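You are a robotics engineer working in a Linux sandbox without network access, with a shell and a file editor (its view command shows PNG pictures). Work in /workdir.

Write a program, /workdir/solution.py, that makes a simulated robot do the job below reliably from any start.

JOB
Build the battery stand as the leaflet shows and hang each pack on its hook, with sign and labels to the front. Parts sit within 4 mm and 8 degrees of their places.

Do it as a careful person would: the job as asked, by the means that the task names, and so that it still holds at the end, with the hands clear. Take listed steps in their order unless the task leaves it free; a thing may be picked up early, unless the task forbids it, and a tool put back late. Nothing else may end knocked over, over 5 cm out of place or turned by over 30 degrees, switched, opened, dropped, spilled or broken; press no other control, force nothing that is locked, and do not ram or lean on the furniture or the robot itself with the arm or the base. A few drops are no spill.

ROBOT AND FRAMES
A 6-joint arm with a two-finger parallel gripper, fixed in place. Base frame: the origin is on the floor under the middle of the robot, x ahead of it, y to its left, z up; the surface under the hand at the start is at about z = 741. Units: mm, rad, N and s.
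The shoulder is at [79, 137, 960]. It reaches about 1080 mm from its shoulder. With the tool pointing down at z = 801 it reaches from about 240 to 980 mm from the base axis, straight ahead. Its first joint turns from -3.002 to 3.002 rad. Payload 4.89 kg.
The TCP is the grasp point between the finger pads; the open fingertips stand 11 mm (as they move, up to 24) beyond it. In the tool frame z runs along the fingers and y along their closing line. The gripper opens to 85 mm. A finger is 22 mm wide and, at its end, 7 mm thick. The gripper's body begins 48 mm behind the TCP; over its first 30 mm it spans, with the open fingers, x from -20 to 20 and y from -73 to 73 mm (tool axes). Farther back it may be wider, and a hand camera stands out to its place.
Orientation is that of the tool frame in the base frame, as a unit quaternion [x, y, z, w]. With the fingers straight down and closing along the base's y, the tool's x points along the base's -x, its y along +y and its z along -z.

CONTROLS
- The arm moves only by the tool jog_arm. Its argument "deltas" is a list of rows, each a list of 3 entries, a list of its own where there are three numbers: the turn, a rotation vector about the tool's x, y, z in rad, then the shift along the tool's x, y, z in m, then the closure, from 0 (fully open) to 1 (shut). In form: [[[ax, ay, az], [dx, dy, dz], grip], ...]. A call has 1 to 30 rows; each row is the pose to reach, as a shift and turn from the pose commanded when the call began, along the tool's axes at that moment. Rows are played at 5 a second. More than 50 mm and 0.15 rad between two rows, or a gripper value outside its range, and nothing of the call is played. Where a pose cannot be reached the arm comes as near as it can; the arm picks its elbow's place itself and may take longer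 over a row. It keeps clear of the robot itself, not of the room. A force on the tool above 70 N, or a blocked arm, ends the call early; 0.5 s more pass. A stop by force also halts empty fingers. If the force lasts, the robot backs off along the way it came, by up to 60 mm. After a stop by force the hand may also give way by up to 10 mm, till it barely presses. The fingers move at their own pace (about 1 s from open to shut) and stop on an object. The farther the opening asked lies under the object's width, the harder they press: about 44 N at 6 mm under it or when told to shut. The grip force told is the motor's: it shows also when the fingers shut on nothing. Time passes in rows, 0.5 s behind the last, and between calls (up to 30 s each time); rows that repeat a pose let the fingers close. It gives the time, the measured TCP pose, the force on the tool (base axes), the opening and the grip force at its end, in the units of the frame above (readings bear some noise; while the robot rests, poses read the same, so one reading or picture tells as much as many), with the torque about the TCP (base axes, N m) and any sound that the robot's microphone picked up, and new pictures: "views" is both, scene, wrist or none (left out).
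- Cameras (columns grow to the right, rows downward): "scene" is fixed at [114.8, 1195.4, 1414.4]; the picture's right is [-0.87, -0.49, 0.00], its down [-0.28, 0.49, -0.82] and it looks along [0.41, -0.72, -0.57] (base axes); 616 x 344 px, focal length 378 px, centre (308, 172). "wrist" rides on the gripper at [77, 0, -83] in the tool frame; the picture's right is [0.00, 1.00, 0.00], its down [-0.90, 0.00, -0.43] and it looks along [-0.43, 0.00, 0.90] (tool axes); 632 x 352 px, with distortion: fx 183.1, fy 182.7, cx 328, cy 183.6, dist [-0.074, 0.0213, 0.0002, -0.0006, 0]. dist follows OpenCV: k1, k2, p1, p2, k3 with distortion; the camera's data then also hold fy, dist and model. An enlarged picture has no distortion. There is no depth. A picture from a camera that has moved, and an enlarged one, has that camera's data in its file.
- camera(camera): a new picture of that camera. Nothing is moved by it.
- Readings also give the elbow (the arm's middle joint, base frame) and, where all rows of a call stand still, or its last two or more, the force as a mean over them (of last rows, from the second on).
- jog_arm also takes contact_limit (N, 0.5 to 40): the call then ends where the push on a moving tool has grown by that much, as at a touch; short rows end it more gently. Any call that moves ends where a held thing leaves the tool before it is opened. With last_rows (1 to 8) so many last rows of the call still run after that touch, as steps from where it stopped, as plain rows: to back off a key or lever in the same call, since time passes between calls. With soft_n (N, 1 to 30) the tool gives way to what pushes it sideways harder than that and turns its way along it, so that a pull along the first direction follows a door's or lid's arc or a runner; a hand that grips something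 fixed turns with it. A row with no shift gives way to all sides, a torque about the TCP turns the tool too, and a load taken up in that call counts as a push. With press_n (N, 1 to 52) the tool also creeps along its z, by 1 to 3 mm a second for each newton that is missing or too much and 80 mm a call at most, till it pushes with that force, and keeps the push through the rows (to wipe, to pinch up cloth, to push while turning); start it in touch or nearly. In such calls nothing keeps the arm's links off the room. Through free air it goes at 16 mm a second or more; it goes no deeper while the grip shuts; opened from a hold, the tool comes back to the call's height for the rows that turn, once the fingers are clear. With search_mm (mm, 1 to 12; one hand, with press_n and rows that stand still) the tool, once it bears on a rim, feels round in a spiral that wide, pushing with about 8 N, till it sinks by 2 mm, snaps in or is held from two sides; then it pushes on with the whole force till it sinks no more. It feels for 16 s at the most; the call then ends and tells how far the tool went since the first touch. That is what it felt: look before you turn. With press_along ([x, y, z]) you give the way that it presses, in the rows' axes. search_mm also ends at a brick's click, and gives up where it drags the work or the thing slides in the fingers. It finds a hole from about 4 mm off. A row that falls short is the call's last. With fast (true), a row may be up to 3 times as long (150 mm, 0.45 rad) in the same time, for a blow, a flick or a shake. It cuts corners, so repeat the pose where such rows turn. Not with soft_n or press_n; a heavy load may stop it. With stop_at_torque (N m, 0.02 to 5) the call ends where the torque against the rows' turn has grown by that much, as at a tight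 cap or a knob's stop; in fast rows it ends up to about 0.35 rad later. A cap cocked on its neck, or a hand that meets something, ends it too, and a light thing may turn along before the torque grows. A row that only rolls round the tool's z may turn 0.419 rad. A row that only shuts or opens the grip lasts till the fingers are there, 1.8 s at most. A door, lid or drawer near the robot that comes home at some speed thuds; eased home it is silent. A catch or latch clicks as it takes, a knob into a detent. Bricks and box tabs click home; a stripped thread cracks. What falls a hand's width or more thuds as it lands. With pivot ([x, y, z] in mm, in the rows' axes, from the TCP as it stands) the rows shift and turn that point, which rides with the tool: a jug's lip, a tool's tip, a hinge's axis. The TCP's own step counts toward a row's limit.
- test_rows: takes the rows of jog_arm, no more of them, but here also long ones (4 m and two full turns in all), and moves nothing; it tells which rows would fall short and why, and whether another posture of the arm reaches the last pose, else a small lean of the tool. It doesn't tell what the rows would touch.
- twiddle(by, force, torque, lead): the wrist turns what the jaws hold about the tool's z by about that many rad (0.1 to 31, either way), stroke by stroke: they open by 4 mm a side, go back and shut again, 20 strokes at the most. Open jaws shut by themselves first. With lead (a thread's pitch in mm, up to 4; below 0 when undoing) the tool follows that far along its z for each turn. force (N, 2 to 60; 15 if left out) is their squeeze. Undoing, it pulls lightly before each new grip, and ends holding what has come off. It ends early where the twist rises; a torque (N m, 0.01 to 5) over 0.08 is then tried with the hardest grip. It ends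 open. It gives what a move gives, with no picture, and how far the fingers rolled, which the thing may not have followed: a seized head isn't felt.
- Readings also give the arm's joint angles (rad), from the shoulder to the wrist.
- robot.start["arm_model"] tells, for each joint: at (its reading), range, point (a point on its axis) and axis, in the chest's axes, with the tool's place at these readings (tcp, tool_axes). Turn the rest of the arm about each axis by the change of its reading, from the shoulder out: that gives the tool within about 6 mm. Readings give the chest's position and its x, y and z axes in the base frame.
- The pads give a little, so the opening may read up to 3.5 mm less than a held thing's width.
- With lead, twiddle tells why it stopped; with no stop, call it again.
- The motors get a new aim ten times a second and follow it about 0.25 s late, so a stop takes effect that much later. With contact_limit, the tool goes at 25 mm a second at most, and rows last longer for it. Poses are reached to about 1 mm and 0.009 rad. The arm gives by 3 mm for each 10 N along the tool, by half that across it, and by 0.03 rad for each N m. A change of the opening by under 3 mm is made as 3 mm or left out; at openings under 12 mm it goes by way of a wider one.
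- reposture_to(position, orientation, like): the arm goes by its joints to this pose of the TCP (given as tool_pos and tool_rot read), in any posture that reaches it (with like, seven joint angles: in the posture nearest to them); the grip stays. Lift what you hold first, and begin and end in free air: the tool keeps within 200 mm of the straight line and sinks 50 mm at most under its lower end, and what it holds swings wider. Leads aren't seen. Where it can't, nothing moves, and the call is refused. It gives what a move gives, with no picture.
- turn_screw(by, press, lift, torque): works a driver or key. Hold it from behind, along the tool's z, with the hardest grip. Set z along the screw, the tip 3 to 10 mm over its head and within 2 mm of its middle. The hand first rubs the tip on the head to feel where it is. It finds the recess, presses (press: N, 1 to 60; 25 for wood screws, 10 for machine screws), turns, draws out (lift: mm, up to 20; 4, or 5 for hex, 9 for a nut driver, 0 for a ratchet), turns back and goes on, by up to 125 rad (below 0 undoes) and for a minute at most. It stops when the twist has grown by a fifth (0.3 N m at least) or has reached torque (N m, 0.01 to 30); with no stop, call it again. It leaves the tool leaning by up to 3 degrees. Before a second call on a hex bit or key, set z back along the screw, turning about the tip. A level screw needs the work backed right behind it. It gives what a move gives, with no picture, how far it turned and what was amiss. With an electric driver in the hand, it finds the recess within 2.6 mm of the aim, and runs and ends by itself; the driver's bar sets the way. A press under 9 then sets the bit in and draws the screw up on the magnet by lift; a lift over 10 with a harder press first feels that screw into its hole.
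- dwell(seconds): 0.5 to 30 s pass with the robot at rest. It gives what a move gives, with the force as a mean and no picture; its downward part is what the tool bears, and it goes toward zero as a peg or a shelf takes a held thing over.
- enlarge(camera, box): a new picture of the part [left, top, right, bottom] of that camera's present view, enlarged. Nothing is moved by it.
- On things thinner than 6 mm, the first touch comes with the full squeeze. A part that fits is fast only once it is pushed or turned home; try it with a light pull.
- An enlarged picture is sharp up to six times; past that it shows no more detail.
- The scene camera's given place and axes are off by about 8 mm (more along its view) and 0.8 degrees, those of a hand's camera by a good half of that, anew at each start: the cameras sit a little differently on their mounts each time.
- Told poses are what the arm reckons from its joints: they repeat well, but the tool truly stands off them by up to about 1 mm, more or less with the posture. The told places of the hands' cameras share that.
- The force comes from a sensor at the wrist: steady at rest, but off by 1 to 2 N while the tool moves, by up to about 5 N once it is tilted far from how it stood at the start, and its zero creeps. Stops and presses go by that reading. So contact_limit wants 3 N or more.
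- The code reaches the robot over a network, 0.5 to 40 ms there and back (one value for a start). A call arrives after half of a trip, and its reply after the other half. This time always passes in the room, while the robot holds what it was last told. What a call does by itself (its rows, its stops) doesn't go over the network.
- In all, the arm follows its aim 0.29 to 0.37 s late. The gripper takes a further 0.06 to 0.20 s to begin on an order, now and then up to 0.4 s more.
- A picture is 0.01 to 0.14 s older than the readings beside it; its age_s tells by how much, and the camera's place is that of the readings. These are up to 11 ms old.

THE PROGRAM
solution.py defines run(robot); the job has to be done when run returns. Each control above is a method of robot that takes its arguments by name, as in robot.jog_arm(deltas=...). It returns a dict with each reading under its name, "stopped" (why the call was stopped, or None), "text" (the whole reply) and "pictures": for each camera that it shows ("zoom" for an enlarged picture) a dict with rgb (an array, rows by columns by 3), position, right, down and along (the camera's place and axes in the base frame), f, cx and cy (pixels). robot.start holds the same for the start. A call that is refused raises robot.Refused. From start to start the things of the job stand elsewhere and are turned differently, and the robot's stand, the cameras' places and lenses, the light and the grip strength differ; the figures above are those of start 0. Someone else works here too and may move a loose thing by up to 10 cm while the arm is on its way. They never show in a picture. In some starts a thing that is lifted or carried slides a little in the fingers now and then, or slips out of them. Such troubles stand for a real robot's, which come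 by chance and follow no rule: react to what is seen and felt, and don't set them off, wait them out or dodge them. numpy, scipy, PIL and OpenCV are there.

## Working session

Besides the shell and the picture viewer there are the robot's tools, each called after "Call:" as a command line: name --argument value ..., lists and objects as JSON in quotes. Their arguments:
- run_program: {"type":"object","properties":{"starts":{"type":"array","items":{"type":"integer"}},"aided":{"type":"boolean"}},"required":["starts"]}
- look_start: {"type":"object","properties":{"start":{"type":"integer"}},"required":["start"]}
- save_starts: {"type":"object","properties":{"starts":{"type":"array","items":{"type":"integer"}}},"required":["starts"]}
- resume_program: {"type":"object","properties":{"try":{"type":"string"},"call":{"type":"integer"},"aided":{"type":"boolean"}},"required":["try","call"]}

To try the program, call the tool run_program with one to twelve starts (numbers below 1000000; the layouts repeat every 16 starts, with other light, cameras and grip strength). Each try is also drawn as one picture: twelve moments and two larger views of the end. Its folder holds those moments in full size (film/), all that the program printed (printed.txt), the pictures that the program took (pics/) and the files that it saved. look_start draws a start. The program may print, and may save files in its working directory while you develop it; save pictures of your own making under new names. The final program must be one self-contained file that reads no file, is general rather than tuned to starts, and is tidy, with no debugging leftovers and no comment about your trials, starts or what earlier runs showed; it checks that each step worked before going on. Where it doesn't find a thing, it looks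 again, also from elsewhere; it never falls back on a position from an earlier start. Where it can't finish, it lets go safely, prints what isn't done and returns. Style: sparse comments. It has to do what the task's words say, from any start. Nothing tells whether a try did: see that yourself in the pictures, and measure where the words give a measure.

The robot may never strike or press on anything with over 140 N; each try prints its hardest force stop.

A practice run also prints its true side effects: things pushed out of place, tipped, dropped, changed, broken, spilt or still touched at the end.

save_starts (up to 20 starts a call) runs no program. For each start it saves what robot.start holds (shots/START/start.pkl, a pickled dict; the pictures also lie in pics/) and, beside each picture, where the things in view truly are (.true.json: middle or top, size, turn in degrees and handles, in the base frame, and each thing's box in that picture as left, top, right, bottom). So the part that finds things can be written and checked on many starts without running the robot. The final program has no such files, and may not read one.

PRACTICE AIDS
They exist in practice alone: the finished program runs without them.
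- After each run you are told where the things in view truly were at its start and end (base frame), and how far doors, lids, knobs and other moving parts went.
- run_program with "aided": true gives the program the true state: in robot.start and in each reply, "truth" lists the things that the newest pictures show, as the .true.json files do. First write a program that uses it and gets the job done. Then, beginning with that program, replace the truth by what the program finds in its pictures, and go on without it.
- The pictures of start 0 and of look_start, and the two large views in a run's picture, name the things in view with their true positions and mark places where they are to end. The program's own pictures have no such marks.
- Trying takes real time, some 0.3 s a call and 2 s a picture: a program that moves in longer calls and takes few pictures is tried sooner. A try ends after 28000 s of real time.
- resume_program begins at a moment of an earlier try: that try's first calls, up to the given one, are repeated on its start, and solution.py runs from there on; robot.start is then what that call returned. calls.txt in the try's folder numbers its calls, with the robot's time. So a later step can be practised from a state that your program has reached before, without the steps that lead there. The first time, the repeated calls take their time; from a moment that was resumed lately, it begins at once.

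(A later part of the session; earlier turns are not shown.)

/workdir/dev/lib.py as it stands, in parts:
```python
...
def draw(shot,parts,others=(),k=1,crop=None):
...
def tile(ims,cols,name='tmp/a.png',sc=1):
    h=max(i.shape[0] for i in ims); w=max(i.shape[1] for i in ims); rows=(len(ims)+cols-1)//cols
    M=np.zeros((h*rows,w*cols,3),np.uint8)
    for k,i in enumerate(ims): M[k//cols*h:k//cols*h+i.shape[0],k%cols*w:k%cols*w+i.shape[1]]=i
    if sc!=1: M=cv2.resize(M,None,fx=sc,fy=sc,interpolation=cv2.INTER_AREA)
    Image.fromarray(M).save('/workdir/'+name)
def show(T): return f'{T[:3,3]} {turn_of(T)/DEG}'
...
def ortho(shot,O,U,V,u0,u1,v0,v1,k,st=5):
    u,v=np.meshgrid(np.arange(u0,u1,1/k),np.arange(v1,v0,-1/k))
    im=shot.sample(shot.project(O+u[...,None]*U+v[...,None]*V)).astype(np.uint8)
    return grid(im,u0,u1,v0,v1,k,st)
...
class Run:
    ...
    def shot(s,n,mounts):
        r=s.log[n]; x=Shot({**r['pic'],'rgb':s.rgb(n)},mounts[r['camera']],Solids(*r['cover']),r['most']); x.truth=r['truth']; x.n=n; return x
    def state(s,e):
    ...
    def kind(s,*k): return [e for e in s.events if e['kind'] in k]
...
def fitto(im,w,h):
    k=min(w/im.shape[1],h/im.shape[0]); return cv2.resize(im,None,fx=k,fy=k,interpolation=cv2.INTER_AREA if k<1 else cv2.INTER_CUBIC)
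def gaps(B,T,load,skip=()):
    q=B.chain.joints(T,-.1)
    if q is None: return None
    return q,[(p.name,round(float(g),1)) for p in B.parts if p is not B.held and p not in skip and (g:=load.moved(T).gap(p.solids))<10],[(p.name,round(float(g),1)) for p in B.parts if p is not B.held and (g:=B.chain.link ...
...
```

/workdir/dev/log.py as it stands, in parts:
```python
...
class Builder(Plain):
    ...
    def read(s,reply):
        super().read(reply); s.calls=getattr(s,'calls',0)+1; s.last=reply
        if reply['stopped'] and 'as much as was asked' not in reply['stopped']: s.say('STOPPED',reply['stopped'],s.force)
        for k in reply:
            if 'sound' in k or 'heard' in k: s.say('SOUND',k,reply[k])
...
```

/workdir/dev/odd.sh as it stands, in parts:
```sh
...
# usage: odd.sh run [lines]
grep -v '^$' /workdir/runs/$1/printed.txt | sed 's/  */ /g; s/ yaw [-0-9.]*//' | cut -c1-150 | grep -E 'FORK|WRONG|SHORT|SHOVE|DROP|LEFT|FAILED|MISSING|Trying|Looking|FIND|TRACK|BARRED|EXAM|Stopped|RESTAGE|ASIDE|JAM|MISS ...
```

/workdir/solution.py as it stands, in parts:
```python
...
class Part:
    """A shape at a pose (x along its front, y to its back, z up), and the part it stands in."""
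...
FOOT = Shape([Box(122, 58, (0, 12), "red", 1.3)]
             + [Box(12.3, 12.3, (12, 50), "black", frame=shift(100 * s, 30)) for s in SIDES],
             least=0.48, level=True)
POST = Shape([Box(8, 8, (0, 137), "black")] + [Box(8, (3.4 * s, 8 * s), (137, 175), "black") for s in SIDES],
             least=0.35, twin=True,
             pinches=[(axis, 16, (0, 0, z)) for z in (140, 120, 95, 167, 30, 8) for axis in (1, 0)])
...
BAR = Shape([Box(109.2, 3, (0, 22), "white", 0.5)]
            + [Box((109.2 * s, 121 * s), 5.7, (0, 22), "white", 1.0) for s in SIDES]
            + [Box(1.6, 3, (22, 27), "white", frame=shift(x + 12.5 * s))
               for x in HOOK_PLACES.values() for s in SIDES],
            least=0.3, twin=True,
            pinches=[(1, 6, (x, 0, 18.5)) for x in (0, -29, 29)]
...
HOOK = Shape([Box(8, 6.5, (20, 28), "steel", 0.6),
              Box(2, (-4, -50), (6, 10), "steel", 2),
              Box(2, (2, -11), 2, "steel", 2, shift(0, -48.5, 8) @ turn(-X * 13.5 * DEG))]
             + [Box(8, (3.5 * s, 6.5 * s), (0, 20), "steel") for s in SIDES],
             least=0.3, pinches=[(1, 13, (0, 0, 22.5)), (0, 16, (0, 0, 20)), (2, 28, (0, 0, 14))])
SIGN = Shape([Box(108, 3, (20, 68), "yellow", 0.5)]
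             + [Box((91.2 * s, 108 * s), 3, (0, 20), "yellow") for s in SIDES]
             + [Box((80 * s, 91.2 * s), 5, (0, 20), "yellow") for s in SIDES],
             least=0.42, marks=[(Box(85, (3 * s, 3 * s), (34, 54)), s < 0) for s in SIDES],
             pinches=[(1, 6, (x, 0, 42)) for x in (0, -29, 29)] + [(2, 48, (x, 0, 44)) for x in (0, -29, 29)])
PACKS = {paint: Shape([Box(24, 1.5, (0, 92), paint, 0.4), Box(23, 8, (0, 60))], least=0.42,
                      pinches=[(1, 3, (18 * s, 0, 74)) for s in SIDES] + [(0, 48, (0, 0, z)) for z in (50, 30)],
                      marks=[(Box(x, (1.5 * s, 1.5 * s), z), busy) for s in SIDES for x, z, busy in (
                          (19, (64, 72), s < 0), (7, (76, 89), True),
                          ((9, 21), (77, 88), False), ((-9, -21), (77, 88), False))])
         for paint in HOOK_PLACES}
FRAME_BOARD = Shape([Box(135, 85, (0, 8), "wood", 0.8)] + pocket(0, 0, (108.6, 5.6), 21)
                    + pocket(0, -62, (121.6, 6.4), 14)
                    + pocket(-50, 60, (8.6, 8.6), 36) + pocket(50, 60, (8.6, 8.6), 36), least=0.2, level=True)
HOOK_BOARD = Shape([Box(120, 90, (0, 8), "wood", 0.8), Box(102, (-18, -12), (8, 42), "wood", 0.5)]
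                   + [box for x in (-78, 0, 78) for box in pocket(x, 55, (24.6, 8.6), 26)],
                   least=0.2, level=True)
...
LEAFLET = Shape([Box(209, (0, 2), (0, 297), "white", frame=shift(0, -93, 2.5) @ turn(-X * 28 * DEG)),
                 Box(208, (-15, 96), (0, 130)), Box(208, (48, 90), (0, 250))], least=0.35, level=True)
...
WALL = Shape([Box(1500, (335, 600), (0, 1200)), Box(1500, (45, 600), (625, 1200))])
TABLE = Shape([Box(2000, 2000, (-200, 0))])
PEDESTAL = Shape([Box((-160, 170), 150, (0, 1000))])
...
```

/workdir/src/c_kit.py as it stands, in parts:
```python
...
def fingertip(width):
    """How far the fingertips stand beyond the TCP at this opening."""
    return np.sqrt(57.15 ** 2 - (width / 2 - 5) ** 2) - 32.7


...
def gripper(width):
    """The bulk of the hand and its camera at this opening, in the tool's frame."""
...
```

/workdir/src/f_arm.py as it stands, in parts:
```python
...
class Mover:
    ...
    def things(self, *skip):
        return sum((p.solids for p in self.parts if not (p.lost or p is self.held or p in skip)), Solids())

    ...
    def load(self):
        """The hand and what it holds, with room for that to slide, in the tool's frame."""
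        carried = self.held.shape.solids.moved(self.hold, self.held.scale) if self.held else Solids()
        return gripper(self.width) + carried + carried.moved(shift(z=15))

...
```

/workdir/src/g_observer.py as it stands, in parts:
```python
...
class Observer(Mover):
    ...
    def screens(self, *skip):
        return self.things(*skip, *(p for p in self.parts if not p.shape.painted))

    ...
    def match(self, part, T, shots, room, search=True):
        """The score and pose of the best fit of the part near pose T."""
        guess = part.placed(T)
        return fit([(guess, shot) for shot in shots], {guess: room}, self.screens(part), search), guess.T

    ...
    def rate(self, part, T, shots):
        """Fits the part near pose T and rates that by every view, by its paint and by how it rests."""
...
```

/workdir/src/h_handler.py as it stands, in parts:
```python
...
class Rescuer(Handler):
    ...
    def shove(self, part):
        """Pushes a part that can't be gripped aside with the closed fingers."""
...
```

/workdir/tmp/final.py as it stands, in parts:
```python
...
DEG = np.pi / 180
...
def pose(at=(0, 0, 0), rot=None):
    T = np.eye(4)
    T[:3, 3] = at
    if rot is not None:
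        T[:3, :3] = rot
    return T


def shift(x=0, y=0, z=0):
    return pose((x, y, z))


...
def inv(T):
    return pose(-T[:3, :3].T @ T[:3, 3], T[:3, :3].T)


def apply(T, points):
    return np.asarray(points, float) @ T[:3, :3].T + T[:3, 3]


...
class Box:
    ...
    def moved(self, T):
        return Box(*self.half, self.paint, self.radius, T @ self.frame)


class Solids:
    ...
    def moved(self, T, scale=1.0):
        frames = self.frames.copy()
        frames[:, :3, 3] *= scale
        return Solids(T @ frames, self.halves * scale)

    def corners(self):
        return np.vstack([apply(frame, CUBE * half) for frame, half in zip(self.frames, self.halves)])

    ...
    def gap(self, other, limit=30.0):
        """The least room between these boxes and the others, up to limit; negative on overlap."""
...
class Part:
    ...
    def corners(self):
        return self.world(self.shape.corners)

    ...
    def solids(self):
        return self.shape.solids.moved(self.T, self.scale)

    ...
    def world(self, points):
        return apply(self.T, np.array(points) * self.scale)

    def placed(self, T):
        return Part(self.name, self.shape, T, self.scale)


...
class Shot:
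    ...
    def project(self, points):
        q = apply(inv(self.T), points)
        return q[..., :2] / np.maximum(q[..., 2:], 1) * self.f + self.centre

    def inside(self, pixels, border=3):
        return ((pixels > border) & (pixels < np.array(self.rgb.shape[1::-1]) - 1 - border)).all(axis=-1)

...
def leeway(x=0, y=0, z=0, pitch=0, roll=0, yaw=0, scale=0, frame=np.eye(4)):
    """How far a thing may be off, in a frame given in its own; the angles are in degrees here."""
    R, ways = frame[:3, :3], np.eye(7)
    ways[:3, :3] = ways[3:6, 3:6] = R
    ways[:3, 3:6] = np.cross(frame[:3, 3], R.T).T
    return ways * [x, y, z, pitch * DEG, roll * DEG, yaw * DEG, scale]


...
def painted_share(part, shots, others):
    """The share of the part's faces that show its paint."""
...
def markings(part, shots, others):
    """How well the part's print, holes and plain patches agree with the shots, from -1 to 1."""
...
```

```bash
cd /workdir && ls dev; sed -n '400,500p' runs/044_start3010/calls.txt | awk '{printf "%s:%s:%s ", $1,$2,substr($4,1,3)}' ; echo; grep -n -i 'left\|stop' runs/044_start3010/calls.txt | head; grep -v '^$' runs/045_start3010/printed.txt | grep -n -A22 '===== orange' | cut -c1-160
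```

```text
base0.py
collect.py
collect2.py
collect3.py
drop.py
ed.py
flip.py
judge.py
judge2.py
leaf.py
lib.py
log.py
mont.py
odd.sh
p3010.py
phantom.py
proto.py
side.py
span.sh
survey.py
t_alike.py
t_bridge.py
t_col.py
t_conf.py
t_ex1.py
t_exam.py
t_exam2.py
t_find.py
t_leaf.py
t_pres.py
t_pres2.py
t_pres3.py
t_regauge.py
t_rescue.py
t_rescue2.py
t_rescue3.py
t_rescue4.py
t_slot.py
t_spot.py
t_start.py
t_survey.py
t_tell.py
t_tell2.py
tab.py
tile.py
400:650.0:enl 401:650.2:tes 402:656.9:jog 403:660.3:jog 404:660.3:enl 405:663.8:tes 406:665.4:jog 407:665.4:enl 408:665.7:tes 409:670.9:jog 410:670.9:enl 411:671.2:tes 412:677.8:jog 413:679.7:jog 414:679.7:enl 415:685.0:tes 416:687.6:jog 417:687.6:enl 418:687.9:tes 419:694.1:jog 420:694.1:enl 421:694.4:tes 422:701.0:jog 423:704.5:jog 424:704.5:enl 425:707.9:tes 426:713.8:jog 427:713.8:enl 428:714.0:tes 429:720.7:jog 430:722.3:jog 431:722.4:enl 432:722.8:tes 433:729.4:jog 434:736.1:jog 435:736.9:jog 436:736.9:enl 437:741.7:tes 438:745.2:jog 439:745.2:enl 440:745.4:tes 441:752.1:jog 442:754.3:jog 443:754.3:enl 444:754.6:tes 445:760.0:jog 446:760.0:enl 447:764.8:tes 448:767.6:jog 449:767.6:enl 450:767.8:tes 451:773.9:jog 452:773.9:enl 453:774.1:tes 454:780.8:jog 455:785.0:jog 456:785.0:enl 457:788.4:tes 458:795.1:jog 459:795.1:enl 460:795.3:tes 461:800.9:jog 462:800.9:enl 463:801.2:tes 464:807.8:jog 465:810.9:jog 466:810.9:enl 467:816.5:tes 468:823.2:jog 469:829.3:jog 470:829.3:enl 471:829.5:tes 472:834.8:jog 473:834.8:enl 474:835.0:tes 475:840.2:jog 476:840.2:enl 477:843.9:tes 478:849.3:jog 479:849.3:enl 480:849.6:tes 481:855.2:jog 482:855.2:enl 483:855.5:tes 484:862.1:jog 485:865.2:jog 486:865.2:enl 487:870.6:tes 488:872.1:jog 489:872.1:enl 490:872.3:tes 491:877.9:jog 492:877.9:enl 493:878.1:tes 494:883.8:jog 495:883.8:enl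 496:888.5:tes 497:892.7:jog 498:892.7:enl 499:892.9:tes 500:896.0:jog 
96:[342] ===== orange pack 1 t 554.6
97-[349] measure hook 0.61 [-0.4  0.3  0.1][-0.  -0.1  0.2] ERR [-0.2 -0.8 -0.8] yaw -0.1 tilt 1.3/2 
98-[355] measure orange pack 0.77 [1.2 0.6 0.3][-0.  -0.  -0.3] ERR [ 0.4  1.1 -0.7] yaw -0.5 tilt 0.0/0 mark 0.76
99-[355] take orange pack [-14.7  -0.   96.1][179.6   0.  -11.8] lean 7 open 17
100-[359] confirm orange pack 0.87 [0.1 0.1 0. ][ 0.1 -0.2 -0.1] ERR [ 0.4  1.2 -0.6] yaw -0.6 tilt 0.2/0
101-[365]   closed 2.9
102-[365]   took 2.9 31.8 [ 0.7  0.8 -0.1]
103-[370] confirm hook 0.55 [-0.1 -0.   0. ][-0.1  0.1  0. ] ERR [-0.2 -0.8 -0.7] yaw -0.1 tilt 1.2/2
104-[373] confirm hook 0.61 [-0.1 -0.   1.1][ 1.  -0.2  0.1] ERR [-0.4 -1.  -0.1] yaw 0.0 tilt 2.2/2
105-[375] regauge orange pack [-0.2 -0.2  0.5][-0.   0.1 -0. ] ERR [ 0.5 -1.  -0.1] yaw 0.2 tilt 0.1/0 w 2.9 31.7 0.7s
106-[400]   hang 0 0 True [-0.  -0.   0.1] [-0.7  0.1  0.1] [-0.3  0.6 -0.1] [-0.6  0.2 -0. ] [ 0.1 -0.1  0.1] [-0.  -0.1  0.2] [-0.1 -0.2  0.9] [-0.2 -0.5  2.3
107-[411] measure hook 0.53 [ 0.5 -0.5 -0.8][ 0.1 -0.2 -1.4] ERR [-0.5 -1.5  0.1] yaw -1.4 tilt 2.3/4 
108-[411] measure orange pack 0.77 [-0.2  2.3 -0.7][ 1.4 -0.2  0. ] ERR [-0.2 -0.3 -1.4] yaw 0.1 tilt 1.4/2 mark 0.71
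109-[411] check orange pack True [-0.   1.7  0.2]
110-[411] ===== green pack 1 t 660.7
111-[417] measure hook 0.62 [-0.   0.  -0.1][1.4 0.1 0. ] ERR [-0.2 -1.  -1.4] yaw 0.2 tilt 2.7/4 
112-[423] measure green pack 0.77 [1.5 0.3 0.4][ 0.  -0.2 -0.4] ERR [ 0.5  1.2 -0.5] yaw -0.5 tilt 0.2/0 mark 0.88
113-[423] take green pack [-17.7  -0.   93.3][180.   0.  -0.] lean 0 open 17
114-[427] confirm green pack 0.72 [ 0.1 -0.1  0.1][-0.  -0.1 -0.1] ERR [ 0.6  1.2 -0.5] yaw -0.7 tilt 0.3/0
115-[432]   closed 2.9
116-[432]   took 2.9 31.9 [-0.   0.5  0.1]
117-[437] confirm hook 0.64 [-0.3 -0.1  0.3][0.2 0.2 0. ] ERR [-0.4 -1.2 -1.1] yaw 0.2 tilt 2.9/4
118-[440] confirm hook 0.53 [-0.1  0.1  0.8][ 0.3 -0.2 -0.2] ERR [-0.7 -1.2 -0.5] yaw 0.0 tilt 3.2/4
```

Call:
save_starts --starts '[3010]'

```text
shots/3010: start.pkl, pics/000_scene.true.json, pics/000_wrist.true.json
```

```bash
cd /workdir && sed -n '340,400p' runs/044_start3010/calls.txt | awk '{printf "%s:%s:%s ", $1,$2,substr($4,1,3)}'; echo; python - <<'E'
import json,glob,numpy as np
D='/workdir/runs/044_start3010/'
calls=[l.split() for l in open(D+'calls.txt')]
en=[(int(c[0]),float(c[1])) for c in calls if c[3]=='enlarge']
files=sorted(glob.glob(D+'pics/*_zoom.json'),key=lambda f:int(f.split('/')[-1].split('_')[0]))
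print(len(en),len(files)); out=[]; last=0
for (n,t),f in zip(en,files):
    if 360<n<900:
        J=json.load(open(f)); p=np.array(J['position']); a=np.array(J['along']); d=(755-p[2])/a[2]; x=p+d*a
        out.append(('\n** %d calls **\n'%(n-last) if n-last>6 else '')+'%d(%d,%d f%d)'%(n,x[0],x[1],J['f']))
    last=n
print(' '.join(out))
E
```

```text
340:542.6:enl 341:543.1:tes 342:549.7:jog 343:550.8:jog 344:550.8:enl 345:551.0:tes 346:555.1:jog 347:555.1:enl 348:555.3:tes 349:561.0:jog 350:561.0:enl 351:561.2:tes 352:566.6:jog 353:566.6:enl 354:568.9:jog 355:568.9:tes 356:573.0:jog 357:573.0:enl 358:574.1:jog 359:577.1:jog 360:578.2:jog 361:579.4:jog 362:580.5:jog 363:583.4:jog 364:583.8:tes 365:590.4:jog 366:593.3:jog 367:593.3:enl 368:593.4:tes 369:595.0:jog 370:595.0:enl 371:595.2:enl 372:595.2:enl 373:597.5:jog 374:599.5:jog 375:600.6:jog 376:602.7:jog 377:604.8:jog 378:606.8:jog 379:607.1:tes 380:611.7:jog 381:611.7:enl 382:612.0:tes 383:615.0:jog 384:615.0:enl 385:615.3:tes 386:621.3:jog 387:621.3:enl 388:621.5:tes 389:625.6:jog 390:625.6:enl 391:625.8:tes 392:632.5:jog 393:634.3:jog 394:634.3:enl 395:639.5:tes 396:644.3:jog 397:644.3:enl 398:644.5:tes 399:650.0:jog 400:650.0:enl 
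532 532

** 10 calls **
367(725,137 f1029) 370(676,191 f516) 371(676,191 f300) 372(668,190 f2139) 
** 9 calls **
381(362,141 f591) 384(498,-6 f593) 387(759,196 f400) 390(637,42 f393) 394(426,335 f387) 397(651,331 f267) 400(509,313 f296) 404(601,127 f276) 407(566,116 f641) 410(468,231 f591) 414(689,292 f589) 417(655,243 f276) 420(454,310 f277) 424(541,119 f296) 427(866,322 f427) 431(729,280 f417) 436(711,379 f425) 439(551,343 f605) 443(567,132 f647) 446(672,219 f585) 449(728,535 f267) 452(518,572 f279) 456(569,455 f267) 459(647,680 f404) 462(614,513 f431) 466(486,624 f455) 470(512,-130 f277) 473(682,-47 f275) 476(525,58 f277) 479(708,-129 f461) 482(592,-170 f429) 486(616,-47 f436) 489(607,8 f436) 492(708,-63 f467) 495(596,-115 f427) 498(364,141 f591) 501(497,-4 f592) 504(758,196 f402) 507(637,42 f392) 511(422,336 f384) 514(651,333 f268) 517(510,312 f296) 521(600,124 f278) 524(568,126 f644) 527(474,234 f591) 531(686,298 f600) 534(656,245 f276) 537(455,308 f276) 541(541,120 f295) 544(612,160 f412) 547(688,232 f588) 550(520,346 f437) 553(523,334 f605) 557(537,137 f649) 560(632,217 f583) 
** 13 calls **
573(542,141 f276) 576(446,224 f266) 580(644,299 f276) 583(675,4 f972) 586(364,142 f587) 590(551,372 f435) 593(595,365 f431) 596(625,244 f417) 599(609,165 f567) 603(443,310 f594) 606(584,340 f601) 609(671,356 f276) 612(576,191 f277) 616(480,355 f277) 619(816,415 f409) 623(729,285 f417) 628(710,378 f428) 631(555,337 f609) 635(569,136 f645) 638(664,217 f584) 641(655,244 f276) 644(456,309 f276) 648(539,119 f296) 651(537,138 f647) 655(522,333 f608) 658(575,332 f596) 
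** 13 calls **
671(541,139 f277) 674(445,223 f266) 678(643,298 f275) 681(676,3 f974) 684(365,142 f591) 688(550,371 f433) 691(595,365 f427) 694(625,245 f417) 697(608,165 f570) 701(446,311 f598) 704(585,340 f601) 707(670,356 f275) 710(578,192 f276) 714(480,355 f277) 717(808,403 f411) 721(720,273 f417) 725(704,365 f427) 728(556,337 f609) 732(568,139 f643) 735(665,218 f583) 738(657,242 f277) 741(456,307 f275) 745(540,120 f295) 748(610,141 f413) 751(676,242 f431) 754(500,360 f439) 758(568,130 f644) 762(551,344 f606) 765(682,296 f604) 768(703,616 f277) 771(518,571 f279) 775(568,454 f267) 778(552,508 f411) 782(645,659 f405) 785(486,606 f457) 789(513,-128 f275) 792(682,-47 f275) 795(527,59 f277) 798(710,-128 f457) 801(591,-169 f431) 805(615,-46 f431) 808(606,11 f436) 811(712,-62 f466) 814(594,-116 f431) 817(363,142 f592) 820(499,-5 f593) 824(594,364 f431) 827(550,372 f434) 831(528,243 f412) 834(577,191 f276) 837(671,355 f275) 840(481,355 f277) 843(417,337 f564) 847(601,159 f412) 850(681,235 f589) 853(862,320 f427) 857(706,376 f426) 861(725,276 f417) 864(540,119 f296) 867(445,225 f266) 870(655,242 f276) 873(685,288 f596) 876(636,155 f567) 880(477,307 f585) 883(523,333 f606) 887(538,137 f647) 890(632,215 f583)
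```

```bash
cd /workdir && cat > dev/mkresume.py <<'E'
# usage: mkresume.py RUN(with data.pkl) CALL START PART > solution.py
import sys,pickle,base64,glob,zlib,numpy as np
run,call,start,name=sys.argv[1],int(sys.argv[2]),sys.argv[3],sys.argv[4]
log,events=pickle.load(open(f'/workdir/runs/{run}/data.pkl','rb'))
e=[e for e in events if e['call']<=call][-1]; e0=[e for e in events if e['kind']=='measure'][0]
S=pickle.load(open(f'/workdir/shots/{start}/start.pkl','rb'))
for p in S['pictures'].values(): p['rgb']=0*p['rgb']
for f in sorted(glob.glob('/workdir/src/*.py'))+['/workdir/dev/log.py']: print(open(f).read())
print('import base64,zlib\nSTATE=pickle.loads(zlib.decompress(base64.b64decode(%r)))'%base64.b64encode(zlib.compress(pickle.dumps((S,e0,e,name)))))
print('''
Logged=Builder
SH={'table':TABLE,'pedestal':PEDESTAL,'foot':FOOT,'sign':SIGN,'cross bar':BAR,'post':POST,'hook':HOOK,'fb':FRAME_BOARD,'hb':HOOK_BOARD,'leaflet':LEAFLET,'wall':WALL,**{c+' pack':PACKS[c] for c in PACKS}}
class Builder(Logged):
    TRIES=8
    def __init__(s,robot):
        class R:
            start=STATE[0]
            def __getattr__(_,k): return getattr(robot,k)
        super().__init__(R()); s.read(robot.dwell(seconds=.5)); s.aim=s.tool.copy(); s.closure=float(np.clip(1-s.width/85,0,1))
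    def survey(s):
        _,e0,e,name=STATE
        s.parts=[Part(n,SH[n],T,sc) for n,T,sc,l in e0['parts']]; s.table,s.wall=s.parts[:2]
        for k,T in e['mounts'].items(): s.mounts[k].T=T
        s.fresh=True
        return next(p for p in s.parts if p.name=='foot')
    def pending(s):
        if s.fresh:
            s.fresh=False; _,e0,e,name=STATE
            for p,(n,T,sc,l),b in zip(s.parts,e['parts'],e['bases']): p.T=T; p.base=None if b is None else s.parts[b]
            k=next(k for k,st in enumerate(s.steps) if st.part.name==name); s.steps=s.steps[:k+1]
            for st in s.steps[:k]: st.checked=True
            s.steps[k].part.lost=True
        return super().pending()
    def inspect(s): pass
''')
E
python dev/mkresume.py 045_start3010 376 3010 'orange pack' > solution.py && python -c "import solution"
```

```text
(no output)
```

Call:
resume_program --try "044_start3010" --call 380 --aided true

```text
start 3010: the program ran to its end; ended at 3206 s after 1112 calls; force stops 0; side effects: none; picture: runs/047_start3010/film.png
truly, at the start (base frame, mm): stand foot middle [546.0, 248.0, 756.0], turned 132.0 degrees; forked post middle [690.0, 582.0, 826.0], turned -98.0 degrees; forked post middle [677.0, 484.0, 826.0], turned -98.0 degrees; cross bar middle [588.0, 397.0, 745.0], turned 175.0 degrees; header sign middle [625.0, 541.0, 773.0], turned -98.0 degrees; display hook middle [534.0, 35.0, 767.0], turned -88.0 degrees; battery pack middle [630.0, -39.0, 785.0], turned -88.0 degrees; display hook middle [536.0, -42.0, 767.0], turned -88.0 degrees; battery pack middle [632.0, -116.0, 785.0], turned -88.0 degrees; display hook middle [538.0, -118.0, 767.0], turned -88.0 degrees; battery pack middle [628.0, 38.0, 785.0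], turned -88.0 degrees; hook and battery board middle [576.0, -41.0, 752.0], turned -88.0 degrees
truly, at the end (base frame, mm): stand foot middle [550.0, 250.0, 756.0], turned 132.0 degrees; forked post middle [593.0, 157.0, 830.0], turned 132.0 degrees; forked post middle [462.0, 304.0, 830.0], turned -48.0 degrees; cross bar middle [528.0, 231.0, 892.0], turned 132.0 degrees; header sign middle [625.0, 541.0, 773.0], turned -98.0 degrees; display hook middle [585.0, 206.0, 893.0], turned 132.0 degrees; battery pack middle [549.0, 248.0, 751.0], turned 88.0 degrees; display hook middle [548.0, 248.0, 893.0], turned 132.0 degrees; battery pack middle [629.0, -116.0, 785.0], turned -89.0 degrees; display hook middle [509.0, 290.0, 894.0], turned 132.0 degrees; battery pack middle [626.0, 38.0, 785.0], turned -89.0 degrees; hook and battery board middle [573.0, -40.0, 752.0], turned -89.0 degrees
```

```bash
cd /workdir && grep -v '^$' runs/047_start3010/printed.txt | sed 's/  */ /g; s/ yaw [-0-9.]*//' | cut -c1-160 | head -90
```

```text
[1] ===== orange pack 1 t 612.7
[7] measure hook 0.64 [ 0.1 -0. -1.6][-1.2 0.1 0. ] ERR [-0.3 -0.8 -1.1] tilt 1.0/2 
[7] FIND orange pack [627.1 245. 854.4]
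[27] EXAMINE orange pack [776.3 341.9 758.2] -0.06 [759.7 294.9 782.8][-96.2 -45.4 -46.4] ERR [149. 149.4 112.9] tilt 102.1/90 BIG
[37] EXAMINE orange pack [510.8 243. 796.6] 0.40 [623.2 245. 750.2][-69.3 -68.5 67.9] ERR [ 0.7 0.5 -31.9] tilt 89.8/90 BIG
[56] EXAMINE orange pack [577.1 248.8 742.4] 0.42 [592.1 245.1 750.1][-69.4 -67.6 68.3] ERR [ 0.5 0.3 -0.7] tilt 89.3/90
[76] EXAMINE orange pack [541.4 272.1 752.1] 0.40 [592.2 245.2 750.3][-70.5 -67.5 69.3] ERR [ 0.3 0.3 -0.9] tilt 89.6/90
[87] EXAMINE orange pack [520.8 324.9 735.1] 0.39 [588.7 244.8 747.6][-66.6 -70.9 64.7] ERR [-0.6 3.6 2.6] tilt 90.4/90 BIG
[106] EXAMINE orange pack [ 640. -115.6 738.6] -0.15 [638.9 -67.7 736.8][ -0.6 128.2 -125.7] ERR [-10.4 49.1 -1.9] tilt 91.1/0 BIG
[115] EXAMINE orange pack [546.2 36.5 736.6] 0.03 [635.2 -10.1 747.6][-10.4 131. 111.4] ERR [ -2.1 -45.7 4. ] tilt 99.1/0 BIG
Trying again: the orange pack is nowhere to be seen.
[115] ===== orange pack 2 t 869.1
[121] measure hook 0.62 [ 0.2 -0.1 0.4][ 0. -0. -0.1] ERR [-0.2 -0.8 -0.7] tilt 1.1/2 
[121] FIND orange pack [627.1 245. 854.4]
[141] EXAMINE orange pack [775.8 342.3 760.8] 0.16 [738.5 378.2 732.6][-20. 24. -93.1] ERR [-149.5 168.6 109.6] tilt 27.8/90 BIG
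[151] EXAMINE orange pack [564.9 215.7 779.7] 0.40 [592.2 245.7 749.6][-68.4 -68.1 67.9] ERR [ 0.8 0.7 -0.9] tilt 89.1/90
[170] EXAMINE orange pack [577.1 248.1 744.3] 0.43 [592.4 245.3 749.9][-69.7 -67.6 68.6] ERR [ 0.5 0.6 -1. ] tilt 89.4/90
[180] EXAMINE orange pack [558.4 217.5 777.8] 0.42 [592.3 245.2 749.1][-69.8 -67.2 69.4] ERR [ 0.3 1.1 -1. ] tilt 89.0/90
[197] VERDICT would fall short: row 15, 16, 17, 18, 19, 20, 21 (row 15: joint 3 at its end (1 is at the shoulder); short by 2.0 mm and 2.356 rad; another postur
[200] EXAMINE orange pack [582.7 594.3 757.7] -0.14 [578.7 586.6 758.6][ 37.1 113.8 -116.1] ERR [ 15.2 -10.1 -296.4] tilt 91.0/90 BIG
[220] EXAMINE orange pack [ 640.1 -115.7 737.1] -0.15 [640.9 -70.2 744.8][ 1.2 136.4 -116.7] ERR [-11.1 47. 6.4] tilt 98.9/0 BIG
[220] RESTAGE orange pack [-0. -1. 0.] [ 7.6 -50.6 17.9]
[220] SHOVE orange pack
[241] spot foot (array([547.8, 248.9, 823.2]), np.float64(0.986), 'ERR [-0.5 -1.9 67.2] tilt 0.0/0 BIG', '0.66')
[241] TRACK foot [0. 0. 0.][0. 0. 0.] ERR [-0.4 -2.1 -1.4] tilt 0.0/0 BIG
[241] LEFT [-0. -1. 0.] [-49.6 -24. 18.3]
[241] ===== orange pack 3 t 1170.4
[247] measure hook 0.59 [-0.3 -0.4 -0. ][-0. 0.1 0.3] ERR [-0.4 -1.2 -0.7] tilt 1.0/2 
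[247] FIND orange pack [578.5 301.1 750.8]
[257] EXAMINE orange pack [578.5 301.1 750.8] 0.41 [591.8 244.9 749.9][-69.6 -68.2 68.1] ERR [ 0. 1. -0.5] tilt 89.8/90
[278] EXAMINE orange pack [776. 331.7 755.9] -0.05 [764.9 300.4 784.6][-58.5 94.8 84.7] ERR [-135.6 -177. 93. ] tilt 96.8/90 BIG
[289] EXAMINE orange pack [789.6 365.5 759.1] -0.03 [784.5 320.4 760.2][-68.9 68.5 59. ] ERR [ 15.1 -228.6 145.7] tilt 91.4/90 BIG
[309] EXAMINE orange pack [577.5 248.3 744.1] 0.41 [592.3 245.1 750.2][-69.8 -67.6 68.7] ERR [ 0.3 0.3 -0.9] tilt 89.4/90
[319] EXAMINE orange pack [541.8 219. 780.1] 0.39 [592.3 245.7 749.9][-69.2 -68.4 67.9] ERR [ 0.7 0.8 -0.9] tilt 89.7/90
[336] VERDICT would fall short: row 15, 16, 17, 18, 19, 20, 21 (row 15: joint 3 at its end (1 is at the shoulder); short by 2.0 mm and 2.426 rad; another postur
[339] EXAMINE orange pack [583.3 597.3 759.5] -0.00 [570.2 555.3 749.1][-68.2 59.4 54.3] ERR [ 19. 19.2 354.4] tilt 86.0/90 BIG
[359] EXAMINE orange pack [ 639.9 -116. 737.2] -0.15 [ 640.5 -158.1 735. ][-88.2 -1.1 -0.1] ERR [10.3 48.8 1.6] tilt 88.2/0 BIG
[368] EXAMINE orange pack [638.8 -57.7 739.5] -0.04 [ 640.1 -102.6 737.9][-90.2 -0.9 1. ] ERR [11.5 47. 58.6] tilt 90.2/0 BIG
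Trying again: the orange pack is nowhere to be seen.
[368] ===== orange pack 4 t 1480.1
[374] measure hook 0.62 [ 0.2 0.5 -0.2][ 0. -0.1 -0.2] ERR [-0.3 -0.8 -0.9] tilt 1.1/2 
[374] FIND orange pack [578.5 301.1 750.8]
[385] EXAMINE orange pack [578.5 301.1 750.8] 0.40 [622.6 243.8 749.5][-69.7 -67.6 68.6] ERR [ -0.1 0.6 -31.3] tilt 89.4/90 BIG
[405] EXAMINE orange pack [774.7 344.2 771. ] 0.00 [760.2 299.8 776.8][-43.5 98.7 73. ] ERR [-121.2 -153.3 151.4] tilt 97.4/90 BIG
[415] EXAMINE orange pack [576.6 246.9 743. ] 0.41 [592.4 245.2 750.1][-69.9 -67.4 68.8] ERR [ 0.5 0.4 -1. ] tilt 89.3/90
[434] EXAMINE orange pack [558.5 216.1 784.8] 0.42 [592.5 245.2 749.6][-69.9 -67.6 69.2] ERR [ 0.2 1. -1.2] tilt 89.4/90
[443] EXAMINE orange pack [577.9 247.8 744.1] 0.43 [592.2 244.9 749.4][-69.7 -67.4 68.8] ERR [ 0.2 1. -0.9] tilt 89.2/90
[463] EXAMINE orange pack [581.5 585.1 757.8] -0.15 [560.5 611.8 753.3][ 77.7 56.6 -68.5] ERR [ -17.6 -33.7 -318.8] tilt 88.6/90 BIG
[483] EXAMINE orange pack [ 639.8 -115.6 737. ] -0.15 [ 640.9 -156.6 735.9][-89.3 -2.7 -1.2] ERR [ 9.1 49.1 4. ] tilt 89.3/0 BIG
[492] EXAMINE orange pack [638.6 -59.4 739.8] -0.13 [ 639.7 -100.9 735.9][ 1.2 -126.6 -126.4] ERR [-11.2 -49. 60.3] tilt 90.1/0 BIG
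[492] RESTAGE orange pack [-0. -1. 0.] [ 7.9 -50.8 17.5]
[492] SHOVE orange pack
[511] spot foot (array([547.7, 248.9, 822.4]), np.float64(0.986), 'ERR [-0.5 -1.9 66.4] tilt 0.0/0 BIG', '0.65')
[511] TRACK foot [0. 0. 0.][0. 0. 0.] ERR [-0.4 -2.1 -1.4] tilt 0.0/0 BIG
[511] LEFT [-0. -1. 0.] [-49.3 -24.3 17.5]
[511] ===== orange pack 5 t 1814.6
[517] measure hook 0.62 [-0.1 0. -0.1][-0. 0.1 0.2] ERR [-0.3 -0.8 -0.9] tilt 1.0/2 
[517] FIND orange pack [578.1 300.9 750. ]
[537] EXAMINE orange pack [546.6 245.9 750.2] 0.36 [592. 244.8 749.2][-70. -66.5 69.5] ERR [ 0.2 0.8 -0.7] tilt 88.8/90
[537] EXAMINE orange pack [578.1 300.9 750. ] 0.36 [592. 244.8 749.2][-70. -66.5 69.5] ERR [ 0.2 0.8 -0.7] tilt 88.8/90
[558] EXAMINE orange pack [769.4 348.2 789.5] 0.25 [759.8 302.2 781.7][-80.8 -52. -59.5] ERR [ 95.8 186.2 122.6] tilt 90.3/90 BIG
[569] EXAMINE orange pack [782.7 336.1 757.6] -0.06 [765. 288.9 757.9][-68.1 65.6 55.8] ERR [ 31.1 -208.6 118.6] tilt 89.5/90 BIG
[588] EXAMINE orange pack [548.2 227.7 780.4] 0.37 [622.8 244.8 749.5][-69.6 -67.4 69.1] ERR [ 0.6 0.3 -31.4] tilt 89.1/90 BIG
[598] EXAMINE orange pack [578.1 247.9 744.9] 0.41 [592.2 245.2 750.1][-69.9 -67.7 68.8] ERR [ 0.4 0.5 -0.8] tilt 89.5/90
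[629] EXAMINE orange pack [546.3 246.1 749.2] 0.56 [592. 245.1 750.2][-70.3 -67.3 69.1] ERR [ 0.3 0.4 -0.7] tilt 89.5/90
[629] EXAMINE orange pack [517.6 327.6 733.3] 0.56 [592. 245.1 750.2][-70.3 -67.3 69.1] ERR [ 0.3 0.4 -0.7] tilt 89.5/90
[639] EXAMINE orange pack [539.6 341.3 753.9] 0.10 [591.3 245. 743.7][-59.4 -73.7 57.4] ERR [-1.1 6.7 -0. ] tilt 89.4/90 BIG
[658] EXAMINE orange pack [ 640.3 -115.7 737.7] -0.15 [ 638.7 -158.3 733.9][ 1.3 124.2 129.9] ERR [-10.6 -49.1 1. ] tilt 87.4/0 BIG
[667] EXAMINE orange pack [638.8 -60.2 739.3] -0.01 [ 640.1 -100.8 737.9][-90.1 -0.7 1. ] ERR [11.5 47. 60.4] tilt 90.1/0 BIG
[667] RESTAGE orange pack [-0. -1. 0.] [ 7.8 -51. 18.1]
[667] SHOVE orange pack
[687] spot foot (array([547.7, 248.9, 822. ]), np.float64(0.986), 'ERR [-0.5 -1.9 66. ] tilt 0.0/0 BIG', '0.66')
[687] TRACK foot [0. 0. 0.][0. 0. 0.] ERR [-0.4 -2.1 -1.4] tilt 0.0/0 BIG
[687] LEFT [-0. -1. 0.] [ 43.3 -102.2 17.5]
[687] ===== orange pack 6 t 2215.8
[693] measure hook 0.60 [ 0.2 -0.2 0.4][ 0.1 -0. -0. ] ERR [-0.1 -1. -0.6] tilt 1.1/2 
[693] FIND orange pack [492.6 215.3 750. ]
[702] EXAMINE orange pack [492.6 215.3 750. ] 0.37 [623.1 244.3 749.2][-68.6 -67.8 67.8] ERR [ 0.5 0.4 -31.8] tilt 89.0/90 BIG
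[721] EXAMINE orange pack [559.9 213.8 779.9] 0.41 [592.2 245.3 748.9][-69.2 -67.1 69.1] ERR [ 0.5 1. -0.9] tilt 88.7/90
[730] EXAMINE orange pack [557.9 251.9 778.5] 0.38 [592. 245.3 749.1][-68.8 -67.4 68.3] ERR [ 0.6 1. -0.7] tilt 88.8/90
[752] EXAMINE orange pack [790.2 368.4 759.4] -0.05 [761.1 297.3 782.8][-53.7 100. 81. ] ERR [-140.3 -162.9 106.1] tilt 99.5/90 BIG
[762] EXAMINE orange pack [577.4 247.1 744.7] 0.41 [592.2 245.4 750.3][-69.9 -67.6 68.8] ERR [ 0.6 0.3 -0.9] tilt 89.5/90
[782] EXAMINE orange pack [582.3 589.2 759.2] -0.16 [564.7 637.3 751.3][ 78.3 57.6 -68.8] ERR [ -10.1 -36.2 -344.5] tilt 89.4/90 BIG
[802] EXAMINE orange pack [ 640.2 -115.2 736.7] -0.15 [ 641.2 -156.1 738. ][-90.1 -1.1 0.8] ERR [11.2 47.2 5.1] tilt 90.1/0 BIG
[811] EXAMINE orange pack [638.4 -59.7 740.1] 0.09 [ 675.4 -128. 822. ][-116.7 -112.9 -9.1] ERR [ 1.4 41. 0.8] tilt 161.5/0 BIG
Trying again: the orange pack is nowhere to be seen.
[811] ===== orange pack 7 t 2493.1
[817] measure hook 0.63 [ 0.1 0.2 -0.6][-0.1 -0.1 -0.2] ERR [-0.1 -0.8 -1.1] tilt 1.0/2 
[817] FIND orange pack [492.6 215.3 750. ]
[827] EXAMINE orange pack [492.6 215.3 750. ] 0.41 [623.1 244.3 749.2][-68.8 -67.4 68.2] ERR [ 0.6 0.2 -31.7] tilt 88.8/90 BIG
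```

```bash
cd /workdir && grep -v '^$' runs/047_start3010/printed.txt | sed 's/  */ /g; s/ yaw [-0-9.]*//' | cut -c1-160 | grep -v EXAM | tail -22; cat > tmp/t.py <<'E'
exec(open('/workdir/dev/lib.py').read())
R=Run('047_start3010')
for e in R.kind('restage')[:3:2]:
    B=R.state(e); p=B.parts[e['index']]; foot=next(q for q in B.parts if q.name=='foot'); F=inv(foot.T)
    print('pack in foot',show(F@p.T),apply(F,p.centre),'axis',(F@p.T)[:3,2],'low',p.solids.corners()[:,2].min()-foot.T[2,3])
    B.grip=lambda w:None; B.release=lambda:None; B.track=lambda c:None
    P=p.placed(p.T)
    def move(T,*a,**k):
        print(' move tip',apply(F@T,Z*fingertip(0)),'z',(F@T)[:3,2],'y',(F@T)[:3,1],'gap',gripper(0).moved(T).gap(P.solids)); B.tool=T
    B.move=move
    B.shove(p)
E
python tmp/t.py
```

```text
[965] TRACK foot [-0.7 -3.8 -0.1][ 0. 0. -0.3] ERR [ 0. -1.6 -1.4] tilt 0.0/0
[965] LEFT [-0. -1. 0.] [ 3.4 -44.2 18.8]
[965] ===== orange pack 8 t 2851.2
[971] measure hook 0.60 [-0.2 0.3 0.1][0.1 0.1 0. ] ERR [-0.4 -0.5 -1.1] tilt 1.1/2 
[971] FIND orange pack [553.8 250.1 751.4]
[1058] VERDICT would fall short: row 15, 16, 17, 18, 19, 20, 21 (row 15: joint 3 at its end (1 is at the shoulder); short by 2.0 mm and 2.426 rad; another postu
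[1090] RESTAGE orange pack [ 0. -1. 0.] [ 5.3 -47.8 18.1]
[1090] SHOVE orange pack
[1109] spot foot (array([551.1, 250.7, 822.3]), np.float64(0.986), 'ERR [-0.2 -1.3 66.3] tilt 0.0/0 BIG', '0.66')
[1109] TRACK foot [0. 0. 0.][0. 0. 0.] ERR [ 0. -1.6 -1.4] tilt 0.0/0
[1109] LEFT [ 0. -1. 0.] [ 5.5 -48.6 18.7]
Stopped: the orange pack could not be fitted. Not done: orange pack.
END forked post [0.3 0.2 0.7] 0.8 0
END forked post [0.5 0.4 0.7] 0.9 0
END cross bar [ 0.4 -0.4 0.8] 1.0 0
END header sign [ 167.6 -278.9 -160. ] 362.6 0
END display hook [ 0.9 -0.4 1.3] 1.6 2
END battery pack [ -0.8 4. -96.5] 96.6 90
END display hook [-0.2 -0.6 1.3] 1.4 2
END battery pack [-269. 186.1 -62.5] 333.0 0
END display hook [0.1 0.6 2.3] 2.3 1
END battery pack [-151.9 86.1 -62.5] 185.4 0
pack in foot [-32.55 -30.61  19.91] [-84.6   33.86 -33.91] [-1.39  2.34 20.41] axis [0.69 0.73 0.01] low 11.9339902303401
 move tip [-35.    28.2   45.04] z [-0.26  0.81 -0.53] y [-0.95 -0.31  0.  ] gap 12.559263787301134
 move tip [ -7.04 -57.35  45.04] z [-0.26  0.81 -0.53] y [-0.95 -0.31  0.  ] gap 20.501590793672108
pack in foot [-32.46 -30.22  20.19] [-84.42  34.44 -33.3 ] [-1.29  2.73 20.6 ] axis [0.69 0.73 0.01] low 11.912333204124366
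 move tip [-34.91  28.58  45.02] z [-0.26  0.81 -0.53] y [-0.95 -0.31  0.  ] gap 12.202086759447518
 move tip [ -6.95 -56.96  45.02] z [-0.26  0.81 -0.53] y [-0.95 -0.31  0.  ] gap 20.434283319116574
```

```bash
cd /workdir && cat > tmp/t.py <<'E'
exec(open('/workdir/dev/lib.py').read())
R=Run('047_start3010')
for e in R.kind('restage')[3:]:
    B=R.state(e); p=B.parts[e['index']]; foot=next(q for q in B.parts if q.name=='foot'); F=inv(foot.T)
    print(e['call'],'pack in foot',apply(F,p.centre))
    tr=[x for x in R.kind('track') if x['call']>e['call']][0]; T=tr['tool']@shift(z=70)
    print(' end tip',apply(F@T,Z*fingertip(0)),'z',(F@T)[:3,2],'x',(F@T)[:3,0],gaps(B,T,gripper(0)),tr['width'])
E
python tmp/t.py; sed -n '1320,1345p' runs/047_start3010/calls.txt | awk '{printf "%s:%s:%s ", $1,$2,substr($4,1,3)}'; wc -l runs/047_start3010/calls.txt
```

```text
945 pack in foot [-1.62  2.77 20.59]
 end tip [24.63 55.07 18.6 ] z [ 0.39 -0.59 -0.71] x [-0.38  0.59 -0.71] (array([-0.23,  0.55,  2.49,  3.07,  0.78, -1.52]), [('foot', 1.8), ('orange pack', 3.3)], []) 85.2
1090 pack in foot [-1.17  2.56 20.72]
 end tip [ 14.34 -42.25  19.15] z [-0.23  0.67 -0.71] x [ 0.22 -0.67 -0.71] (array([0.46, 0.93, 1.22, 1.45, 1.97, 2.7 ]), [('foot', 2.4)], []) 85.2
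1320:2787.3:tes 1321:2793.0:jog 1322:2793.0:enl 1323:2793.2:tes 1324:2798.8:jog 1325:2798.8:enl 1326:2805.4:jog 1327:2810.1:tes 1328:2816.7:jog 1329:2821.0:jog 1330:2824.6:jog 1331:2826.0:jog 1332:2828.1:jog 1333:2830.1:jog 1334:2830.2:tes 1335:2832.1:jog 1336:2832.2:tes 1337:2836.1:jog 1338:2836.1:enl 1339:2836.3:tes 1340:2841.5:jog 1341:2841.5:enl 1342:2841.7:tes 1343:2848.4:jog 1344:2851.2:jog 1345:2851.2:enl 1492 runs/047_start3010/calls.txt
```

```bash
cd /workdir && cat > tmp/t.py <<'E'
exec(open('/workdir/dev/lib.py').read())
R=Run('045_start3010'); ims=[]; seen=set()
for e in R.kind('measure'):
    B=R.state(e)
    for i,sh,T in zip(e['index'],e['shots'],e['after']):
        p=B.parts[i]
        if 'pack' in p.name and p.name not in seen:
            seen.add(p.name); p.T=T; x=B.shot(sh[0])
            ims.append(ortho(x,p.world((0,-1.5,0)),T[:3,0]*p.scale,T[:3,2]*p.scale,-28,28,-4,96,7))
tile(ims,3)
E
python tmp/t.py
```

```text
(no output)
```

View /workdir/tmp/a.png

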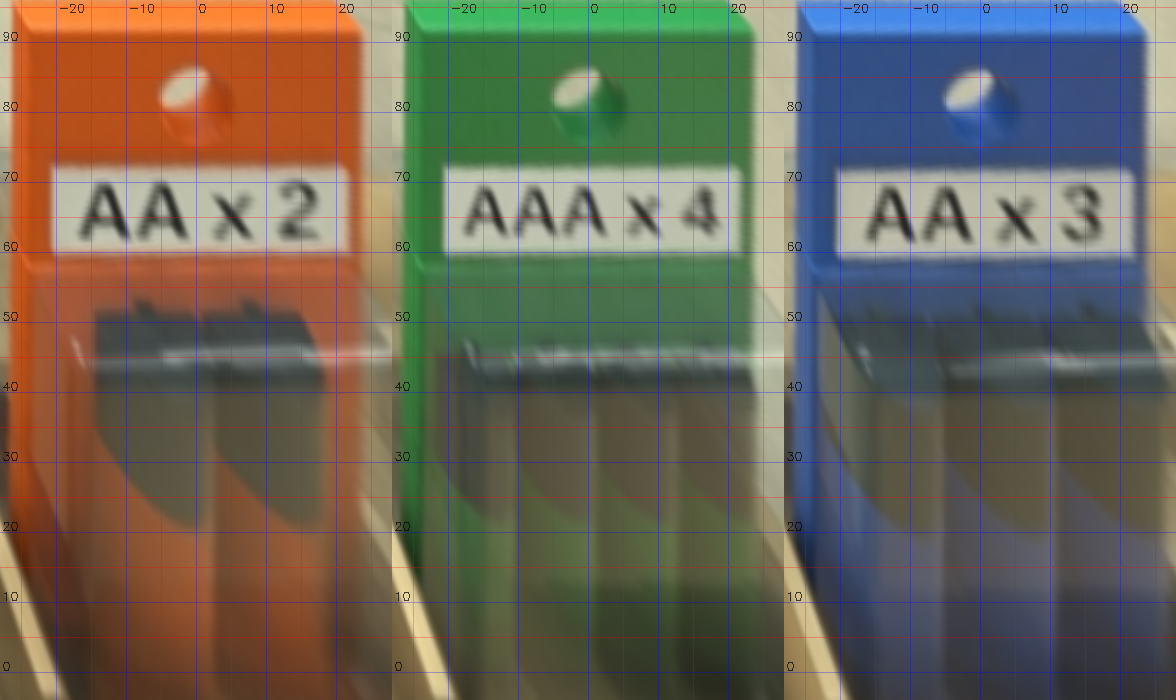

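```bash
cd /workdir && cat > dev/t_camo.py <<'E'
exec(open('/workdir/dev/lib.py').read())
R=Run('047_start3010')
T0=pose((592.2,245.2,750),Rotation.from_rotvec(np.array([-69.8,-67.6,68.7])*DEG).as_matrix()); ims=[]
for e in R.kind('examine')[:32]:
    B=R.state(e); p=B.parts[e['index']]; shots=[B.shot(e['first']+k) for k in range(3)]
    if not all(x.inside(x.project(p.placed(T0).corners)).all() for x in shots): continue
    out=[]
    for U in (T0,T0@shift(z=-31)):
        r,T=B.rate(p,U,shots); g=p.placed(T); sc=B.screens(p)
        out.append('rate %.2f %s paint %.2f gap %.1f mark %.2f'%(r,np.array([B.match(p,T,[x],leeway(),False)[0] for x in shots]),painted_share(g,shots,sc),g.solids.gap(B.things(p)),markings(g,shots,sc)))
        if U is T0: ims+=[fitto(draw(x,[g],sc),420,380) for x in shots]
    print(e['call'],' | '.join(out))
tile(ims[3:9],3)
E
python dev/t_camo.py
```

```text
46 rate 0.56 [0.35 0.43 0.5 ] paint 0.74 gap 0.3 mark 0.86 | rate 0.29 [0.4  0.32 0.49] paint 0.43 gap 0.2 mark -0.34
66 rate 0.58 [0.64 0.36 0.41] paint 0.74 gap 0.2 mark 0.87 | rate 0.38 [0.57 0.47 0.37] paint 0.40 gap -0.5 mark -0.20
141 rate 0.55 [0.48 0.36 0.39] paint 0.78 gap -0.2 mark 0.86 | rate 0.33 [0.54 0.46 0.32] paint 0.54 gap -0.1 mark -0.20
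161 rate 0.57 [0.58 0.41 0.36] paint 0.72 gap 0.0 mark 0.85 | rate 0.29 [0.55 0.31 0.41] paint 0.40 gap -0.0 mark -0.34
170 rate 0.58 [0.4  0.45 0.4 ] paint 0.77 gap -0.9 mark 0.86 | rate 0.34 [0.48 0.52 0.32] paint 0.54 gap -1.1 mark -0.19
299 rate 0.55 [0.39 0.48 0.35] paint 0.72 gap 0.3 mark 0.85 | rate 0.29 [0.32 0.49 0.39] paint 0.40 gap 0.3 mark -0.34
309 rate 0.56 [0.35 0.52 0.41] paint 0.74 gap 0.0 mark 0.86 | rate 0.38 [0.46 0.52 0.36] paint 0.53 gap -0.1 mark -0.13
405 rate 0.56 [0.35 0.55 0.39] paint 0.72 gap 0.1 mark 0.86 | rate 0.29 [0.41 0.55 0.3 ] paint 0.40 gap 0.2 mark -0.33
425 rate 0.51 [0.46 0.4  0.31] paint 0.68 gap -0.4 mark 0.83 | rate 0.36 [0.52 0.35 0.43] paint 0.53 gap -0.6 mark -0.14
434 rate 0.55 [0.35 0.41 0.51] paint 0.72 gap -0.5 mark 0.83 | rate 0.31 [0.4  0.34 0.52] paint 0.43 gap -0.9 mark -0.31
527 rate 0.54 [0.48 0.33 0.39] paint 0.74 gap -0.8 mark 0.88 | rate 0.35 [0.47 0.42 0.37] paint 0.43 gap -0.5 mark -0.20
```

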